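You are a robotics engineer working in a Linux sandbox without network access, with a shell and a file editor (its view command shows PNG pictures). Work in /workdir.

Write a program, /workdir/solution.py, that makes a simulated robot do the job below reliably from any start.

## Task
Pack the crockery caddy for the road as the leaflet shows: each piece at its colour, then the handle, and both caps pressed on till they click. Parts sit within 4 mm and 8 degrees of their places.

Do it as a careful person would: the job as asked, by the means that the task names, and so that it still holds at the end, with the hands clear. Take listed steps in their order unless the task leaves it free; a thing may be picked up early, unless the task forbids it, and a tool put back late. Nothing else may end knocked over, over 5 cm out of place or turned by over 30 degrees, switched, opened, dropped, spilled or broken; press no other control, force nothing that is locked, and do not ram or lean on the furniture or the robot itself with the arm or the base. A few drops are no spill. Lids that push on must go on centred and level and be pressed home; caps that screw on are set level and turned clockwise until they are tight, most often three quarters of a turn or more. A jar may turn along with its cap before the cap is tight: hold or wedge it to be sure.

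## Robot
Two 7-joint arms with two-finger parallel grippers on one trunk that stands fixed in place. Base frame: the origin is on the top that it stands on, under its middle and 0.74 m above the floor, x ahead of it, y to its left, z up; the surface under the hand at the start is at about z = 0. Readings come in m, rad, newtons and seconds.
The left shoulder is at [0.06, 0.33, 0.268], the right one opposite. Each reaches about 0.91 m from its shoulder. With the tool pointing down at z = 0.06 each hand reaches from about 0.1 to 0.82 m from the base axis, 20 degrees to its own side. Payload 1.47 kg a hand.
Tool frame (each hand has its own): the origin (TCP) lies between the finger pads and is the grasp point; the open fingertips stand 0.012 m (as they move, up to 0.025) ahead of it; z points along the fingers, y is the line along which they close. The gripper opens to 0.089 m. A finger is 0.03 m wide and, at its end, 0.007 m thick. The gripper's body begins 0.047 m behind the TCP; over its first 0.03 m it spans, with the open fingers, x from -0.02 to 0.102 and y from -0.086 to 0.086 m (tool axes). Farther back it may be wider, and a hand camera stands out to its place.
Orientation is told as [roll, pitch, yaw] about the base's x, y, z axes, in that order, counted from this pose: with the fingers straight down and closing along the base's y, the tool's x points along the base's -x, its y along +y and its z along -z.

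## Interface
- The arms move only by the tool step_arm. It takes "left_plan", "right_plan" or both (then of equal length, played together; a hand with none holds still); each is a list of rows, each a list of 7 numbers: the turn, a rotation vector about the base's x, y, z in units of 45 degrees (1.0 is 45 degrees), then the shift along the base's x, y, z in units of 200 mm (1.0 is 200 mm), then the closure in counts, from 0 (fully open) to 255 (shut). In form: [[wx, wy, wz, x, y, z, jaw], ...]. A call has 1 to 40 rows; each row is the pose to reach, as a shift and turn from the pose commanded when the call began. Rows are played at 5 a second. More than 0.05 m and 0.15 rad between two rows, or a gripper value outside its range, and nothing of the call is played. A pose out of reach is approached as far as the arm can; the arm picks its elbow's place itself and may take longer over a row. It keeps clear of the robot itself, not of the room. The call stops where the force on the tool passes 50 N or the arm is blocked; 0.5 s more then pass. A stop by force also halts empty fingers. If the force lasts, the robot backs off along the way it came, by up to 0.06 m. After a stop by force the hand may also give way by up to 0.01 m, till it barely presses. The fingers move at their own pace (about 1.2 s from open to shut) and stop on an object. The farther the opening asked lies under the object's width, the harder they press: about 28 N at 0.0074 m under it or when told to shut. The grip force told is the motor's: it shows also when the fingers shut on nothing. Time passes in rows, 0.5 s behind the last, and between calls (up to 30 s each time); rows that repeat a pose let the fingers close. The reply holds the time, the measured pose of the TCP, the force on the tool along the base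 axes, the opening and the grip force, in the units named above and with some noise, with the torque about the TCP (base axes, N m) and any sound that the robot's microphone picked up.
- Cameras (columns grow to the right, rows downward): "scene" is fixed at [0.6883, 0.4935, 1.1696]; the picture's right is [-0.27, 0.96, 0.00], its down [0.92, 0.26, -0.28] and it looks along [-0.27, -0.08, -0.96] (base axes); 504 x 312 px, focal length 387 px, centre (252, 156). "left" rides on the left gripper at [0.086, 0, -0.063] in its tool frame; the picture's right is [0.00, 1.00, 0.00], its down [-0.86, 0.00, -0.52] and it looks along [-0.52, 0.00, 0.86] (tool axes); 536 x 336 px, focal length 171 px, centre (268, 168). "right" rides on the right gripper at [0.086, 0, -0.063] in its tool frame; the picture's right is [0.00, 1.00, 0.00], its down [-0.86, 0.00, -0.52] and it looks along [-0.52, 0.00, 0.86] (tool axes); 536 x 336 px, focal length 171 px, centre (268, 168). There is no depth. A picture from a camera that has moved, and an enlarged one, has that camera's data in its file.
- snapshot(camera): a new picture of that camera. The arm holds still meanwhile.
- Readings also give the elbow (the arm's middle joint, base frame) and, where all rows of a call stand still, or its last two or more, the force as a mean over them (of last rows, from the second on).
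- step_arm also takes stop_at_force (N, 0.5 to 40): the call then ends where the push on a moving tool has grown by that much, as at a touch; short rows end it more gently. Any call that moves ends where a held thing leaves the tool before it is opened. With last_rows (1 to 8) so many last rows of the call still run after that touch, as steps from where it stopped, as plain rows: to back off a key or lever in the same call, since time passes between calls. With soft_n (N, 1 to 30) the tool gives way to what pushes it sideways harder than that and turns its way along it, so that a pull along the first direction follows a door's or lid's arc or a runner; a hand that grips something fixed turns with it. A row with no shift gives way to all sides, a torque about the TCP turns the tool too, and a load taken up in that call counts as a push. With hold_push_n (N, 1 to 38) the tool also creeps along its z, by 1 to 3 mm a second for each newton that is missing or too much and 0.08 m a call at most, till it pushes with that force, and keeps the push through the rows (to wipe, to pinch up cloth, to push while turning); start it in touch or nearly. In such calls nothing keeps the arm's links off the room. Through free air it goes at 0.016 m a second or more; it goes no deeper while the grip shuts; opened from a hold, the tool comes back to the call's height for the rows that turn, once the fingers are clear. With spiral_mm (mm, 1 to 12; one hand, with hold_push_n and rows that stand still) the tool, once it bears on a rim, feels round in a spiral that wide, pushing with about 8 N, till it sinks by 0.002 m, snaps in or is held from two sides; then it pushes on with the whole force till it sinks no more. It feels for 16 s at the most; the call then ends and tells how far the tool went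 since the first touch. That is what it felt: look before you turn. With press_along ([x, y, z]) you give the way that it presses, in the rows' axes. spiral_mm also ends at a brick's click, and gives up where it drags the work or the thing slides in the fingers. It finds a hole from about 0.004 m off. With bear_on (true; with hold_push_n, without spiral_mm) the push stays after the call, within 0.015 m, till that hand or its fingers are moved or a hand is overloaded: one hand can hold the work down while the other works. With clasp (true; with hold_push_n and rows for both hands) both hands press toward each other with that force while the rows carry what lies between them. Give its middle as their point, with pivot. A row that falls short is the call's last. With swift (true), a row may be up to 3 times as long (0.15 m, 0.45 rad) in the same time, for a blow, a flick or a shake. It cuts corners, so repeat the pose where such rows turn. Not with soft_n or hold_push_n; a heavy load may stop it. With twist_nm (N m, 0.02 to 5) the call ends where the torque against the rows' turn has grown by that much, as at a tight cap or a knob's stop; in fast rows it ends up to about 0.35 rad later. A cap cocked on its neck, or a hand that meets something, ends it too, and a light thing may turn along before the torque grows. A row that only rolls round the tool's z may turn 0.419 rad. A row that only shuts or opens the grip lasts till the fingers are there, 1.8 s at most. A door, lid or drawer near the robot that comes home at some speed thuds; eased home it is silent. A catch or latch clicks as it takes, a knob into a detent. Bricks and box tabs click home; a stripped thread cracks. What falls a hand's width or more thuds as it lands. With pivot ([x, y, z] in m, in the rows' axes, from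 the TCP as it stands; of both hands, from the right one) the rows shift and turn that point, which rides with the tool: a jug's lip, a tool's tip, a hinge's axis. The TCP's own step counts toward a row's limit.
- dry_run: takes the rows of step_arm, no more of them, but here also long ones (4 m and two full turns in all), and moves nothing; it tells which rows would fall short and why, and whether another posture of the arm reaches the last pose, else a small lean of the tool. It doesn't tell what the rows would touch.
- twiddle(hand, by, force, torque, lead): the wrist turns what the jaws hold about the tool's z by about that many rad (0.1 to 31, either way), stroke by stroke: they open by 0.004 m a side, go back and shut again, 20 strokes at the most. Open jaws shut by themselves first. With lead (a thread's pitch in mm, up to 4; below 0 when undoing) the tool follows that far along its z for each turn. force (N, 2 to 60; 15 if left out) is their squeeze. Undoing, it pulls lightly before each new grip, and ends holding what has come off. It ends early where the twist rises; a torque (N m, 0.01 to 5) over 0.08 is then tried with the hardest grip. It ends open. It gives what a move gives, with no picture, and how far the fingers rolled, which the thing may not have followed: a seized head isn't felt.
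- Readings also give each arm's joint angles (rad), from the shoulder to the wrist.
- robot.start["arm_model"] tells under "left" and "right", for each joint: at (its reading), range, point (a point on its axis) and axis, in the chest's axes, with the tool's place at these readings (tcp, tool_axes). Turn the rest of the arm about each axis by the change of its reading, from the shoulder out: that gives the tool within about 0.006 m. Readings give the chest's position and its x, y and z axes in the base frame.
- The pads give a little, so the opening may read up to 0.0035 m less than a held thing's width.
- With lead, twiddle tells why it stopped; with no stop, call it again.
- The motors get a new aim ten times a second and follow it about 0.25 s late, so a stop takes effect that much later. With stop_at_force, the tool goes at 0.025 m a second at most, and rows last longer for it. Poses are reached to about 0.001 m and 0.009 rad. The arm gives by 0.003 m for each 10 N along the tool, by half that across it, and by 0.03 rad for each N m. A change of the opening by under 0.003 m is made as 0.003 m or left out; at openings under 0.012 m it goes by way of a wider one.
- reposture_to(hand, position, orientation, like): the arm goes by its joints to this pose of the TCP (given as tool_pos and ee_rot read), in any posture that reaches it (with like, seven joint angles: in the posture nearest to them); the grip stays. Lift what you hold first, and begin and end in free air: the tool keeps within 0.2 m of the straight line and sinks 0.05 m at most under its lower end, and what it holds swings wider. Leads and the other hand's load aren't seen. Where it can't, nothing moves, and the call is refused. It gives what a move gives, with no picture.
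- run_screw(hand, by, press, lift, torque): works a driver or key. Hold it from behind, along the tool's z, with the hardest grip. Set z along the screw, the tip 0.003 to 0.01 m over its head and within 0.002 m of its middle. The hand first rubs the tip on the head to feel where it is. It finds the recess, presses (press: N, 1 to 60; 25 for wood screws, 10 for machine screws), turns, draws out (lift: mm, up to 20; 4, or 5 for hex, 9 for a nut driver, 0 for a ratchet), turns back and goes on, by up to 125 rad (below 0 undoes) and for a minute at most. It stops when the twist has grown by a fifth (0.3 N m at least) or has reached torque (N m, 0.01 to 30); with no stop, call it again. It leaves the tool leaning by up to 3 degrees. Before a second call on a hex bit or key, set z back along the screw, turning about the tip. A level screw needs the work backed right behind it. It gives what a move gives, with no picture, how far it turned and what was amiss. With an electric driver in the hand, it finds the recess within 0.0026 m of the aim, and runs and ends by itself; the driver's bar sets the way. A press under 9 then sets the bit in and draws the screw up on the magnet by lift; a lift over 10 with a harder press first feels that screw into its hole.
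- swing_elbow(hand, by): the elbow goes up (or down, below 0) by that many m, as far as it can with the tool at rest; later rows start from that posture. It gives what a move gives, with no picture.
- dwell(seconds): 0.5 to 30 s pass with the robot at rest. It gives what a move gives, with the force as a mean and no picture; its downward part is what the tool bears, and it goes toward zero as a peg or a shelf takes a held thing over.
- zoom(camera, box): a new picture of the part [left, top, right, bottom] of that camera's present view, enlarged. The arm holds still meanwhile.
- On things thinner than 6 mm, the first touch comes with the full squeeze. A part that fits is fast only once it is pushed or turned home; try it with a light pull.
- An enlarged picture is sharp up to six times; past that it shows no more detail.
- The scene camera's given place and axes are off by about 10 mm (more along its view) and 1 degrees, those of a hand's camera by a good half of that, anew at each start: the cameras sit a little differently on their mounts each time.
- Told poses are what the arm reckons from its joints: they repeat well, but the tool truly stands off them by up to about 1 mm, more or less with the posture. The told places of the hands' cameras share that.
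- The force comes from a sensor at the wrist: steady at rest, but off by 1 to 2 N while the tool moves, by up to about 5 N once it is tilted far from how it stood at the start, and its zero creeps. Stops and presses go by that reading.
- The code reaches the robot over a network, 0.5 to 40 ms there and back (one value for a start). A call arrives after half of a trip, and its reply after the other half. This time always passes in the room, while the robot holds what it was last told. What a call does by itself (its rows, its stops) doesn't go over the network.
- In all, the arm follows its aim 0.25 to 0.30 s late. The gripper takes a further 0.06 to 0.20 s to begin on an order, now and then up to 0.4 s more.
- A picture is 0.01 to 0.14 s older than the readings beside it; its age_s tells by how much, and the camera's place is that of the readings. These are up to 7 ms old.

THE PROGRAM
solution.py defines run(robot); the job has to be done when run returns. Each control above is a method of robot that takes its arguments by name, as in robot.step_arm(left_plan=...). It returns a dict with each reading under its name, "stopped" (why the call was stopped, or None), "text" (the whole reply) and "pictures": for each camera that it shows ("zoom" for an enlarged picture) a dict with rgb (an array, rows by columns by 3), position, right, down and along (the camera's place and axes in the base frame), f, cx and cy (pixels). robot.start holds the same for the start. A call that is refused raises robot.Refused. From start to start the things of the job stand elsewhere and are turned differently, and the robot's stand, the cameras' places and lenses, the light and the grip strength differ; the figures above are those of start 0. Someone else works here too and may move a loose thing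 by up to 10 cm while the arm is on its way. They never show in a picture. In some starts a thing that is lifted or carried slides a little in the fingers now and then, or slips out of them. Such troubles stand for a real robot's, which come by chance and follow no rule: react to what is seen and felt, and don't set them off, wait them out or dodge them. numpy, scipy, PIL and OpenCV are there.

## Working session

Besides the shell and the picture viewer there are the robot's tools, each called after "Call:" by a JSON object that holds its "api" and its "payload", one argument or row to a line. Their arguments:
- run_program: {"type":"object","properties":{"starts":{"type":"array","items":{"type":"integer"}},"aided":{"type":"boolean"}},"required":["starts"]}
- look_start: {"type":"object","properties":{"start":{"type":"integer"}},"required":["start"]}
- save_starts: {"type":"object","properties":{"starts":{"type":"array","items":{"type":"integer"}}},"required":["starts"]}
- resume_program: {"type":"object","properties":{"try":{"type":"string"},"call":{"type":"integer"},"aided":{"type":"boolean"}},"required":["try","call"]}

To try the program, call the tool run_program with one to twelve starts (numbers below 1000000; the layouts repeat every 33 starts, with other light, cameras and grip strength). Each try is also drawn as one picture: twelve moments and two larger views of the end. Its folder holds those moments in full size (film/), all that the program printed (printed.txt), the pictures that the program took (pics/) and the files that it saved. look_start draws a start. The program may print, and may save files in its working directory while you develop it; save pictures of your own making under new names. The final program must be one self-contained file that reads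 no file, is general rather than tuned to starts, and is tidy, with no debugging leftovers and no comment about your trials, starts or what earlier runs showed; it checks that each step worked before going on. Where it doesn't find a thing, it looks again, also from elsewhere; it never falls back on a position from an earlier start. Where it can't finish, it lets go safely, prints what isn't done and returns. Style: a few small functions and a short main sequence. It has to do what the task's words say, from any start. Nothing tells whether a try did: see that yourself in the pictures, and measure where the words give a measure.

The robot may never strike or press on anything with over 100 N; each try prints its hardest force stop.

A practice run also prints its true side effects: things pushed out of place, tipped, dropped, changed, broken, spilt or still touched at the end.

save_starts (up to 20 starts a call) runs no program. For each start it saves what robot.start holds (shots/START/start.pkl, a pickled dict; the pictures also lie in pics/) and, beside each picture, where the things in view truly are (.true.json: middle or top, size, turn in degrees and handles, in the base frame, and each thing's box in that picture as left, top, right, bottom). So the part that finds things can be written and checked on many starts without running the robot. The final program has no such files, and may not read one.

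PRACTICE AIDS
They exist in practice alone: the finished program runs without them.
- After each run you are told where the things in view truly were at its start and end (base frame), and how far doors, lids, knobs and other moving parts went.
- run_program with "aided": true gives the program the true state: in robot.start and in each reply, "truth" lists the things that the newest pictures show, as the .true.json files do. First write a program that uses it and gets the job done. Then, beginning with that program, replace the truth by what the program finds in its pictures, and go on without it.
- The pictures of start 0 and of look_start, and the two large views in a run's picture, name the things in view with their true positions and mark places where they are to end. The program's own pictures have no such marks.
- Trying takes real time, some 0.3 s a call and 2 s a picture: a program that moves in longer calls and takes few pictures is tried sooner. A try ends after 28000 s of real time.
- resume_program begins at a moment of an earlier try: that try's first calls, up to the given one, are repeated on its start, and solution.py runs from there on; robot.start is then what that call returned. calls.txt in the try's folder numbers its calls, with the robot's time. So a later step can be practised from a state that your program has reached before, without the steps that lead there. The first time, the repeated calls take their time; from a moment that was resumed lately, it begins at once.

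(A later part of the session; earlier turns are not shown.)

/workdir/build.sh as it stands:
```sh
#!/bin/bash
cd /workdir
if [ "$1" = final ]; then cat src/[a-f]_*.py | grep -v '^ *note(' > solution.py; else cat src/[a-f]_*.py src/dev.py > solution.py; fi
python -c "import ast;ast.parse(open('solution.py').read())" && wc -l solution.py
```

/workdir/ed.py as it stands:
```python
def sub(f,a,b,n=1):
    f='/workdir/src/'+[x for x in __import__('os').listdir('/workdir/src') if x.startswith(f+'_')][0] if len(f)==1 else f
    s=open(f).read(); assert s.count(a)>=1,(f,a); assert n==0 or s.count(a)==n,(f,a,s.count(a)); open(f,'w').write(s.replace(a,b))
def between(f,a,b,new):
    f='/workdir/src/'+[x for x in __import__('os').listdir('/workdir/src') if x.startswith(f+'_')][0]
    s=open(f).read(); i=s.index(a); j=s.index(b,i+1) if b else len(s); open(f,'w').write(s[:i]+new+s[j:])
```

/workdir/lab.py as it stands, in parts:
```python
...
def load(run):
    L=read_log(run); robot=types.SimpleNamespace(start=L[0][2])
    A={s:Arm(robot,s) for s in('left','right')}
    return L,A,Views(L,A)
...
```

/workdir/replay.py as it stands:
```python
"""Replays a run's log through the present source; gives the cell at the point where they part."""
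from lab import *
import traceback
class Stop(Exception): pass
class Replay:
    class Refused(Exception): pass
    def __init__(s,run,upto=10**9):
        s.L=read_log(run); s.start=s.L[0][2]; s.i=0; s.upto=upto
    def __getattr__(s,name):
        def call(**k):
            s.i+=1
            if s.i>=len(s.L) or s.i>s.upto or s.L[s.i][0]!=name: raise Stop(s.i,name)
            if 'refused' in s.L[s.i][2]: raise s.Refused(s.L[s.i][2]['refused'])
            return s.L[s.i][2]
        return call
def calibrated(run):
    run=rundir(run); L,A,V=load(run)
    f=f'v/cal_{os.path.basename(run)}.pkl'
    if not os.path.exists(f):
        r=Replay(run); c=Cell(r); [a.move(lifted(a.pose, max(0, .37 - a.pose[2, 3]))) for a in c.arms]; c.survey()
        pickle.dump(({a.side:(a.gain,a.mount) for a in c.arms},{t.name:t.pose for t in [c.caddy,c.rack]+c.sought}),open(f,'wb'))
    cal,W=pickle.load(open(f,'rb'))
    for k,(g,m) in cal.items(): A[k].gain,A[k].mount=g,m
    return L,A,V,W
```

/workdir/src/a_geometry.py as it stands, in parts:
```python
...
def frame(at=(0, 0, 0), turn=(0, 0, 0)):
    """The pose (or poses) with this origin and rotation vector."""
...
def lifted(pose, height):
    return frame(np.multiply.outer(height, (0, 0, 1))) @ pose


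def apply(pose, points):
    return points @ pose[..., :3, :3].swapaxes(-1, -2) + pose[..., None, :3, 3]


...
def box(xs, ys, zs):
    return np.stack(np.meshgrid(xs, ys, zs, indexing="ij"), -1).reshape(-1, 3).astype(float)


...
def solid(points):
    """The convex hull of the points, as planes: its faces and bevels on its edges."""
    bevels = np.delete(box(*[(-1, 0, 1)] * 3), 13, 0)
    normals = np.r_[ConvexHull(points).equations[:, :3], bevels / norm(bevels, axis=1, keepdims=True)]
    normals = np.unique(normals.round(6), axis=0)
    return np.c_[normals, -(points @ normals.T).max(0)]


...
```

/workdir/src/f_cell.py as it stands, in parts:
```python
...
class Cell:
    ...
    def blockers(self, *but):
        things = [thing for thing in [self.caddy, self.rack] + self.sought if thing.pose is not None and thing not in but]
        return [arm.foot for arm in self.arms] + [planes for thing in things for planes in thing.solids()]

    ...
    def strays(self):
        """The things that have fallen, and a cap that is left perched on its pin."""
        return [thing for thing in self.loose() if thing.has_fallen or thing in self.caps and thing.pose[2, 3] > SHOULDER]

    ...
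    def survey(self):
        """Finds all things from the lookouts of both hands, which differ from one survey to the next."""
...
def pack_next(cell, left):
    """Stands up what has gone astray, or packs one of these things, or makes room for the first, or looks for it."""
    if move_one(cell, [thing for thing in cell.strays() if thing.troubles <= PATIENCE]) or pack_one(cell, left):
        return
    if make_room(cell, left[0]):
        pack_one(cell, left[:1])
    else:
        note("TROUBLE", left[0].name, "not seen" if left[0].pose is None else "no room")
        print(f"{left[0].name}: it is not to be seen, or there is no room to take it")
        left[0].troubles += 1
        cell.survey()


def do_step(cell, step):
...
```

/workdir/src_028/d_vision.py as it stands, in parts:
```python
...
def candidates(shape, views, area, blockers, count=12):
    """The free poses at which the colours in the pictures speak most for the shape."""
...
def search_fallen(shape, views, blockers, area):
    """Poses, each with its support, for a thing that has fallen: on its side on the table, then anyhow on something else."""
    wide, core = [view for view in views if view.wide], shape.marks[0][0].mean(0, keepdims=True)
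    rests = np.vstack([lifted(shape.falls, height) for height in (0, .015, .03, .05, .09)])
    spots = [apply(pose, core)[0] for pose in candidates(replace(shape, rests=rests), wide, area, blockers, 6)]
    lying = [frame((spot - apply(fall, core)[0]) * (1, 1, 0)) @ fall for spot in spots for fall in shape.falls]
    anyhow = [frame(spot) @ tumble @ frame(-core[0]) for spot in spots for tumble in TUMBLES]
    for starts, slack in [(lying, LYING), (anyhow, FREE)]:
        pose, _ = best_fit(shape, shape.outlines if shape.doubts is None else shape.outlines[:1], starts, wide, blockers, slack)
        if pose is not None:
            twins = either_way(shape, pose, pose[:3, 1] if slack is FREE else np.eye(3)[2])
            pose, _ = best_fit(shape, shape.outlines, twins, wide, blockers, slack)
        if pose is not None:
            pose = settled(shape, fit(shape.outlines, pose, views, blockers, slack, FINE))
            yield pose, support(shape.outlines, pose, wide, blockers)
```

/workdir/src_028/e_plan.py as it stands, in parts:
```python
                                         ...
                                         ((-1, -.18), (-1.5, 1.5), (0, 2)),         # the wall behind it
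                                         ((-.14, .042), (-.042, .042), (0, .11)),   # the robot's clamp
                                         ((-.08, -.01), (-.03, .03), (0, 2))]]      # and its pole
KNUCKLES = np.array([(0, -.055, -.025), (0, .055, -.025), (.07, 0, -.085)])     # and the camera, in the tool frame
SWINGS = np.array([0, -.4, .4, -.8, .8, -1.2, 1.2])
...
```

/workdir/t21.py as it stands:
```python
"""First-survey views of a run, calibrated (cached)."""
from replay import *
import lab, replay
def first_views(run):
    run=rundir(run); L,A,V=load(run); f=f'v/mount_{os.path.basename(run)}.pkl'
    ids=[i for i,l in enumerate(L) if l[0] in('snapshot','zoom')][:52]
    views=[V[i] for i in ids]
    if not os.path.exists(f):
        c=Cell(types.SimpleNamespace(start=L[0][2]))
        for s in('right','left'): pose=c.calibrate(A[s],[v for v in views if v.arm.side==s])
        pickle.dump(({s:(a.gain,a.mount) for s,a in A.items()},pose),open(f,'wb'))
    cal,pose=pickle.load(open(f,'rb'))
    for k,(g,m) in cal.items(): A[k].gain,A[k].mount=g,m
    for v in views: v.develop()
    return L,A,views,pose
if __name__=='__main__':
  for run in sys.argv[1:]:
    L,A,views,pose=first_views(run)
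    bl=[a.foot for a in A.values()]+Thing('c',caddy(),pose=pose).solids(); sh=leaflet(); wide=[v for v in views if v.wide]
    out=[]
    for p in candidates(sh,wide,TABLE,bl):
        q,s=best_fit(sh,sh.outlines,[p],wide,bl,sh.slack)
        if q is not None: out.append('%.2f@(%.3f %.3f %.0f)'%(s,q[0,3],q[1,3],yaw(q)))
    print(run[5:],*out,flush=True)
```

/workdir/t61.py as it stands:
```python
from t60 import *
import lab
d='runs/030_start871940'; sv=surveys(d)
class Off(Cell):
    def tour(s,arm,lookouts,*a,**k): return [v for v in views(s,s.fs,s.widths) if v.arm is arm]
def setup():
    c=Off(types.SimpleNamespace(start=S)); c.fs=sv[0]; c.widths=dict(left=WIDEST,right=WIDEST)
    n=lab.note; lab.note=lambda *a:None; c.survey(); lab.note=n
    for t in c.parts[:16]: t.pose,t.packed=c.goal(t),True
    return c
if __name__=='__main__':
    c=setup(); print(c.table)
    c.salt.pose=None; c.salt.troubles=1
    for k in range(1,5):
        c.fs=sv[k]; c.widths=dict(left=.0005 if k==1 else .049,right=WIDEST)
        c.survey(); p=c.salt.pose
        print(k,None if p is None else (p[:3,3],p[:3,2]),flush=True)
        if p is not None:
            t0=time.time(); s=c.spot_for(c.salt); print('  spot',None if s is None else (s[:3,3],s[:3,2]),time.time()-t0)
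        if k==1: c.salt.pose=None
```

```bash
cd /workdir; cat bench.py; echo ----; cat t48.py; echo ----; cat t49.py; ls -la v/*.pkl | grep -v "first_\|state_" | head -20
```

```text
"""Benchmark of fallen things: every distinct fallen pose that a survey had to find."""
from t21 import *
import re, lab; lab.note=lambda *a:None
def cases():
    if os.path.exists('v/bench.pkl'): return pickle.load(open('v/bench.pkl','rb'))
    out=[]
    for d in sorted(glob.glob('runs/02[1-9]_start*')+glob.glob('runs/01[89]_start*')):
        if not os.path.exists(f'v/first_{os.path.basename(d)}.pkl'): continue
        L=read_log(d); seen=[]
        for l in open(d+'/notes.txt'):
            m=re.match(r' *(\d+)   search (.*?) (\[|None)',l)
            if not m or int(m[1])<100 or 'plate' in m[2]: continue
            i,n=int(m[1]),m[2]; ids=[j for j in range(i+1) if L[j][0] in('snapshot','zoom')][-52:]
            T={}
            for j in range(i+1):
                for t in L[j][2].get('truth',[]): T[t['name'].replace('picnic ','')]=t
            if n not in T or T[n].get('tilt',0)<12 or T[n]['centre'][2]<-.05: continue
            if any(a==n and norm(np.subtract(c,T[n]['centre']))<.004 for a,c in seen): continue
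            seen.append((n,T[n]['centre'])); out.append((d,i,n,ids,T))
    pickle.dump(out,open('v/bench.pkl','wb')); return out
_c={}
def scene(case,cls=Cell):
    d,i,n,ids,T=case
    if d not in _c:
        _c.clear(); L,A,V=load(d); cal,_=pickle.load(open(f'v/mount_{os.path.basename(d)}.pkl','rb'))
        for k,(g,m) in cal.items(): A[k].gain,A[k].mount=g,m
        _c[d]=L,A,V
    L,A,V=_c[d]; W,table,_=pickle.load(open(f'v/first_{os.path.basename(d)}.pkl','rb'))
    c=cls(types.SimpleNamespace(start=L[0][2])); c.table=table
    for a in c.arms: a.joints=a.parked
    for t in [c.caddy,c.rack]+c.sought: t.pose=W[t.name]
    for t in c.parts:
        if t.name==n: target=t; t.pose=None
        elif t.name in T:
            at=np.array(T[t.name]['centre'])
            if norm(apply(c.goal(t),t.shape.middle)[0]-at)<.012: t.pose,t.packed=c.goal(t),True
            elif T[t.name].get('tilt',0)>8 and t not in c.plates: t.pose=None
            elif norm(t.middle-at)>.012: t.pose=frame((at-t.middle)*(1,1,0))@t.pose
    return c,target,(lambda:[V[j] for j in ids])
if __name__=='__main__':
    C=cases(); print(len(C),'cases'); res={}
    part,of=int(sys.argv[1]),int(sys.argv[2])
    for k,case in enumerate(C):
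        if (k*of)//len(C)!=part or len(sys.argv)>3 and str(k) not in sys.argv[3:]: continue
        c,t,views=scene(case); views=views(); t0=time.process_time(); T=case[4][t.name]
        pose,score=search(t.shape,views,c.blockers(),c.table); kind='up'
        for kd,f in zip(('lie','free'),search_fallen(t.shape,views,c.blockers(),c.table)):
            if f[1]>score+.08: (pose,score),kind=f,kd
        res[k]=pose if score>FOUND else None; pickle.dump(res[k],open(f'v/pose{k}.pkl','wb'))
        e=1000*norm(apply(pose,t.shape.middle)[0]-T['centre']) if pose is not None else 999; a=np.degrees(np.arccos(pose[2,2]))-T['tilt'] if pose is not None else 99
        print(k,case[0][5:].replace('start',''),t.name,'t%d z%d'%(T['tilt'],1000*T['centre'][2]),kind,'%.2f'%score,'e%.0f a%.0f'%(e,a),'%.0fs'%(time.process_time()-t0),'BAD'*int(e>6 or abs(a)>6 or score<FOUND),flush=True)
    if len(sys.argv)==3: pickle.dump(res,open(f'v/bench_res{part}.pkl','wb'))
----
from replay import *
import lab; lab.note=lambda *a:None
def shade(pose, views, blockers, z):
    out=[]
    for view in views:
        eye=apply(inv(pose), view.pose[None,:3,3])[0]
        side=np.r_[eye[:2],0]/norm(eye[:2])
        pts=apply(pose,.017*side+np.outer(z,(0,0,1)))
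        if view.shows(pts,blockers)==1 and norm(eye[:2])>.5*abs(eye[2]):
            px=view.project(pts)[0]
            out.append(map_coordinates(view.image.mean(2),px.T[::-1],order=1))
    return np.array(out)
salt=steps()[4][0]
zs=np.array([.004,.009,.015,.03,.046,.052,.057])
for run,i in [('025_199',1030),('025_199',1146),('025_199',1260),('025_199',0),('025_210',1339),('025_210',1451),('025_210',1570),('024_165',1147),('024_165',1260),('024_169',837),('024_170',0),('024_173',0),('024_174',0),('024_182',0)]:
    L,A,V,W=calibrated(run)
    if i==0: ids=[j for j in range(200) if L[j][0] in('snapshot','zoom')][:52]
    else: ids=[j for j in range(i+1) if L[j][0] in('snapshot','zoom')][-52:]
    views=[V[j] for j in ids]
    T=None
    for j in range(ids[0],ids[-1]+1):
        for t in L[j][2].get('truth',[]):
            if 'salt' in t['name']: T=t
    area=(.1,-.3,.6,.95)
    if i==0: poses=[W['salt pot']]
    else:
        B=[planes @ inv(W['caddy']) for planes in caddy().solids]+[planes @ inv(W['leaflet']) for planes in leaflet().solids]
        poses=[search(salt.shape,views,B,area)[0]]+[p for p,s in search_fallen(salt.shape,views,B,area)]
    print(run,i,T and (T['centre'],T.get('tilt')))
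    for p in poses:
        if p is None: continue
        s=shade(p,views,[],zs)
        print('   ',np.round(apply(p,salt.shape.middle)[0],3),np.round(p[:3,2],2),'%.2f'%support(salt.shape.outlines,p,[v for v in views if v.wide]),len(s),np.round(np.median(s,0)) if len(s) else None, np.round(np.median(s[:,1]/s[:,5]),2) if len(s) else None)
----
from replay import *
import lab; lab.note=lambda *a:None
salt=steps()[4][0]
for run,i,k in [('025_199',1030,1039),('025_199',1146,1154),('025_199',1260,1270),('025_210',1339,1347),('024_165',1147,1157),('024_165',1375,1384)]:
    L,A,V,W=calibrated(run)
    ids=[j for j in range(i+1) if L[j][0] in('snapshot','zoom')][-52:]
    views=[V[j] for j in ids]; close=[V[k-1],V[k]]
    at=close[0].tool[:2,3]; area=np.tile(at,2)+(-.07,-.07,.07,.07)
    B=[planes @ inv(W['caddy']) for planes in caddy().solids]+[planes @ inv(W['spoon stand']) for planes in stand().solids]
    pose,score=search(salt.shape,views,B,area)
    for f in search_fallen(salt.shape,views,B,area):
        if f[1]>score+.08: pose,score=f
    pose=fit(salt.shape.outlines,pose,close,B,np.minimum(salt.shape.slack,IN_SEAT),COARSE[1:])
    out=[]
    for _ in range(2):
        middle=frame(salt.shape.middle[0]); twins=frame(box(*[(-.006, 0, .006)] * 2, [0])) @ pose @ middle @ spin("y", np.pi) @ inv(middle); twin,s=best_fit(salt.shape,salt.shape.outlines,twins,close,B,salt.shape.slack)
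        out.append(f'{np.round(pose[:3,2:].T.ravel(),3)} {support(salt.shape.outlines,pose,close,B):.2f} twin {s:.2f}')
        if end_for_end(salt.shape,pose,close,B) is None: break
        pose=twin; out.append('wide %.2f'%support(salt.shape.outlines,fit(salt.shape.outlines,pose,views,B,np.minimum(salt.shape.slack,IN_SEAT),COARSE[1:]),views,B))
    print(run,k,*out,flush=True)
-rw-r--r-- 1 agent agent   319712 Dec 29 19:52 v/bench.pkl
-rw-r--r-- 1 agent agent   222331 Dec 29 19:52 v/bench_old.pkl
-rw-r--r-- 1 agent agent     7577 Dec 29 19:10 v/bench_res0.pkl
-rw-r--r-- 1 agent agent     7574 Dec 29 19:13 v/bench_res1.pkl
-rw-r--r-- 1 agent agent      579 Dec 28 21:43 v/cal0.pkl
-rw-r--r-- 1 agent agent      579 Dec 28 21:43 v/cal1.pkl
-rw-r--r-- 1 agent agent      579 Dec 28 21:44 v/cal11.pkl
-rw-r--r-- 1 agent agent      579 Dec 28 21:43 v/cal3.pkl
-rw-r--r-- 1 agent agent      579 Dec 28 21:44 v/cal4.pkl
-rw-r--r-- 1 agent agent      579 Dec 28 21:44 v/cal5.pkl
-rw-r--r-- 1 agent agent      579 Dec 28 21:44 v/cal7.pkl
-rw-r--r-- 1 agent agent      579 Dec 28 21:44 v/cal9.pkl
-rw-r--r-- 1 agent agent     4729 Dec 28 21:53 v/cal_007_start1.pkl
-rw-r--r-- 1 agent agent     4729 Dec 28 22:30 v/cal_009_start1.pkl
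-rw-r--r-- 1 agent agent     4729 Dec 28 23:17 v/cal_010_start10.pkl
-rw-r--r-- 1 agent agent     4729 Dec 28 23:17 v/cal_010_start11.pkl
-rw-r--r-- 1 agent agent     4729 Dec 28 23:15 v/cal_010_start2.pkl
-rw-r--r-- 1 agent agent     4729 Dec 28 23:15 v/cal_010_start3.pkl
-rw-r--r-- 1 agent agent     4729 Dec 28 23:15 v/cal_010_start4.pkl
-rw-r--r-- 1 agent agent     4729 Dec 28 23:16 v/cal_010_start5.pkl
```

```bash
cd /workdir; export OMP_NUM_THREADS=1; (timeout 560 python bench.py 0 2 > v/b0_old.txt 2>&1 &) ; timeout 560 python bench.py 1 2 > v/b1_old.txt 2>&1; sleep 15; wc -l v/b?_old.txt; grep -h "BAD\|rror" v/b?_old.txt
```

```text
 12 v/b0_old.txt
 10 v/b1_old.txt
 22 total
```

```bash
cd /workdir; cat v/b?_old.txt; python -c "
import pickle; print(len(pickle.load(open('v/bench.pkl','rb'))))"
```

```text
128 cases
0 018_16 red cup t87 z28 lie 0.50 e2 a0 38s 
1 019_42 blue cup t87 z28 lie 0.56 e3 a0 33s 
2 019_45 yellow spoon t89 z15 lie 0.66 e2 a-1 57s 
3 019_46 blue cup t87 z28 lie 0.44 e1 a0 41s 
4 019_46 red spoon t90 z6 lie 0.57 e1 a-0 40s 
5 019_46 green spoon t90 z6 lie 0.55 e2 a-0 46s 
6 019_46 blue spoon t90 z6 lie 0.63 e1 a-0 41s 
7 019_50 red cup t172 z46 free 0.57 e0 a0 58s 
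8 019_50 red cup t171 z46 free 0.54 e1 a1 58s 
9 021_67 blue cup t87 z28 lie 0.44 e2 a0 51s 
10 021_67 green cup t87 z28 lie 0.45 e3 a0 47s 
128 cases
64 022_100 yellow spoon t90 z6 lie 0.62 e1 a-0 59s 
65 022_100 yellow spoon t90 z6 lie 0.59 e1 a-0 51s 
66 022_104 red cup t51 z45 free 0.51 e3 a-2 48s 
67 022_104 red cup t87 z28 lie 0.45 e2 a0 47s 
68 022_104 blue cup t87 z28 lie 0.48 e2 a0 51s 
69 022_104 yellow cup t15 z59 free 0.54 e1 a-1 58s 
70 022_104 red spoon t90 z15 lie 0.54 e2 a-0 57s 
71 022_104 blue spoon t80 z18 free 0.61 e1 a-1 56s 
72 022_105 red cup t87 z28 lie 0.49 e0 a0 54s 
128
```

```bash
cd /workdir; export OMP_NUM_THREADS=1; python - <<'E'
from ed import *
sub('d','''    rests = np.vstack([lifted(shape.falls, height) for height in (0, .015, .03, .05, .09)])
    spots = [apply(pose, core)[0] for pose in candidates(replace(shape, rests=rests), wide, area, blockers, 6)]
    lying = [frame((spot - apply(fall, core)[0]) * (1, 1, 0)) @ fall for spot in spots for fall in shape.falls]
''','''
    def spots_at(*heights):
        rests = np.vstack([lifted(shape.falls, height) for height in heights])
        return [apply(pose, core)[0] for pose in candidates(replace(shape, rests=rests), wide, area, blockers, 6)]

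    spots = spots_at(0, .015, .03, .05, .09)
    lying = [frame((spot - apply(fall, core)[0]) * (1, 1, 0)) @ fall for spot in spots + spots_at(0) for fall in shape.falls]
''')
sub('e','''                                         ((-.14, .042), (-.042, .042), (0, .11)),   # the robot's clamp
                                         ((-.08, -.01), (-.03, .03), (0, 2))]]      # and its pole
''','''                                         ((-.08, -.01), (-.03, .03), (0, 2))]]      # the robot's pole
CLAMP = solid(box((-.14, .042), (-.042, .042), (0, .11)))                           # and its clamp
''')
sub('f','return [arm.foot for arm in self.arms] + [planes','return [CLAMP] + [arm.foot for arm in self.arms] + [planes')
sub('f','''        left[0].troubles += 1
        cell.survey()''','''        left[0].troubles += 1
        for thing in cell.strays():     # something else may have been taken for it
            thing.pose = None
        cell.survey()''')
E
grep -n "ROOM\b" src/*.py
IDS=$(python -c "
import pickle; C=pickle.load(open('v/bench.pkl','rb')); print(*[k for k,c in enumerate(C) if 'salt' in c[2]])"); echo $IDS
(timeout 420 python bench.py 0 1 $IDS > v/b_new.txt 2>&1 &); sed -i 's/if k==1: c.salt.pose=None/c.salt.pose=None/' t61.py; timeout 420 python t61.py | grep -v "there .* plate\|there .*cap\|there leaf\|there spoon\|there hand"; cat v/b_new.txt
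```

```text
src/e_plan.py:4:ROOM = [solid(box(*spans)) for spans in [((-1, 1), (-1.5, 1.5), (-1, 0)),           # the table
src/e_plan.py:48:    return ROOM + links + [column(.115, 0, .36, arm.other.points[0])]
117 122
[-0.1   -0.403  0.56   1.004]
  fallen salt pot 0.2687 0.5079 [[-0.5182 -0.8553  0.    ]
 [ 0.3268  0.5446  0.017 ]]
  fallen salt pot 0.5079 0.5337 [[-0.5165 -0.8563  0.    ]
 [ 0.3267  0.5445  0.017 ]]
  search salt pot [0.3268 0.5446 0.017 ] 0.5079
1 (array([0.3268, 0.5446, 0.017 ]), array([-0.5182, -0.8553,  0.    ]))
  spot (array([0.2325, 0.557 , 0.017 ]), array([1., 0., 0.])) 4.3755998611450195
  fallen salt pot 0.2306 0.5825 [[ 0.9999 -0.011   0.    ]
 [ 0.2337  0.5587  0.017 ]]
  fallen salt pot 0.5825 0.343 [[-0.2709  0.9486  0.1638]
 [ 0.4383  0.5961  0.0379]]
  search salt pot [0.2337 0.5587 0.017 ] 0.5825
2 (array([0.2337, 0.5587, 0.017 ]), array([ 0.9999, -0.011 ,  0.    ]))
  spot (array([0.26 , 0.557, 0.   ]), array([0., 0., 1.])) 1.0872876644134521
  fallen salt pot 0.2927 0.5356 [[ 1.     -0.0088  0.    ]
 [ 0.2326  0.559   0.017 ]]
  fallen salt pot 0.5356 0.4228 [[-0.9885  0.1513  0.    ]
 [ 0.2921  0.5509  0.017 ]]
  search salt pot [0.2326 0.559  0.017 ] 0.5356
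3 (array([0.2326, 0.559 , 0.017 ]), array([ 1.    , -0.0088,  0.    ]))
  spot (array([0.26 , 0.557, 0.   ]), array([0., 0., 1.])) 1.0563340187072754
  fallen salt pot 0.2317 0.5237 [[ 1.     -0.0081  0.    ]
 [ 0.2335  0.5586  0.017 ]]
  fallen salt pot 0.5237 0.4101 [[-0.043   0.99   -0.1343]
 [ 0.4268  0.6067  0.0481]]
  search salt pot [0.2335 0.5586 0.017 ] 0.5237
4 (array([0.2335, 0.5586, 0.017 ]), array([ 1.    , -0.0081,  0.    ]))
  spot (array([0.26 , 0.557, 0.   ]), array([0., 0., 1.])) 1.0571894645690918
128 cases
117 023_143 salt pot t90 z17 lie 0.47 e1 a-0 82s 
122 023_150 salt pot t90 z17 lie 0.50 e1 a-0 81s 
```

```bash
cd /workdir && ./build.sh final && cp -r src src_031 && grep -n "note(" solution.py | head; awk '{ if (length($0)>135) print FILENAME": "FNR": "length($0) }' solution.py; wc -l solution.py; python -m pyflakes solution.py 2>&1 | head; diff -r src_028 src
```

```text
1672 solution.py
1672 solution.py
python3.13: No module named pyflakes
diff -r src_028/d_vision.py src/d_vision.py
318,320c318,324
<     rests = np.vstack([lifted(shape.falls, height) for height in (0, .015, .03, .05, .09)])
<     spots = [apply(pose, core)[0] for pose in candidates(replace(shape, rests=rests), wide, area, blockers, 6)]
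<     lying = [frame((spot - apply(fall, core)[0]) * (1, 1, 0)) @ fall for spot in spots for fall in shape.falls]
---
> 
>     def spots_at(*heights):
>         rests = np.vstack([lifted(shape.falls, height) for height in heights])
>         return [apply(pose, core)[0] for pose in candidates(replace(shape, rests=rests), wide, area, blockers, 6)]
> 
>     spots = spots_at(0, .015, .03, .05, .09)
>     lying = [frame((spot - apply(fall, core)[0]) * (1, 1, 0)) @ fall for spot in spots + spots_at(0) for fall in shape.falls]
diff -r src_028/e_plan.py src/e_plan.py
6,7c6,7
<                                          ((-.14, .042), (-.042, .042), (0, .11)),   # the robot's clamp
<                                          ((-.08, -.01), (-.03, .03), (0, 2))]]      # and its pole
---
>                                          ((-.08, -.01), (-.03, .03), (0, 2))]]      # the robot's pole
> CLAMP = solid(box((-.14, .042), (-.042, .042), (0, .11)))                           # and its clamp
diff -r src_028/f_cell.py src/f_cell.py
50c50
<         return [arm.foot for arm in self.arms] + [planes for thing in things for planes in thing.solids()]
---
>         return [CLAMP] + [arm.foot for arm in self.arms] + [planes for thing in things for planes in thing.solids()]
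589a590,591
>         for thing in cell.strays():     # something else may have been taken for it
>             thing.pose = None
```

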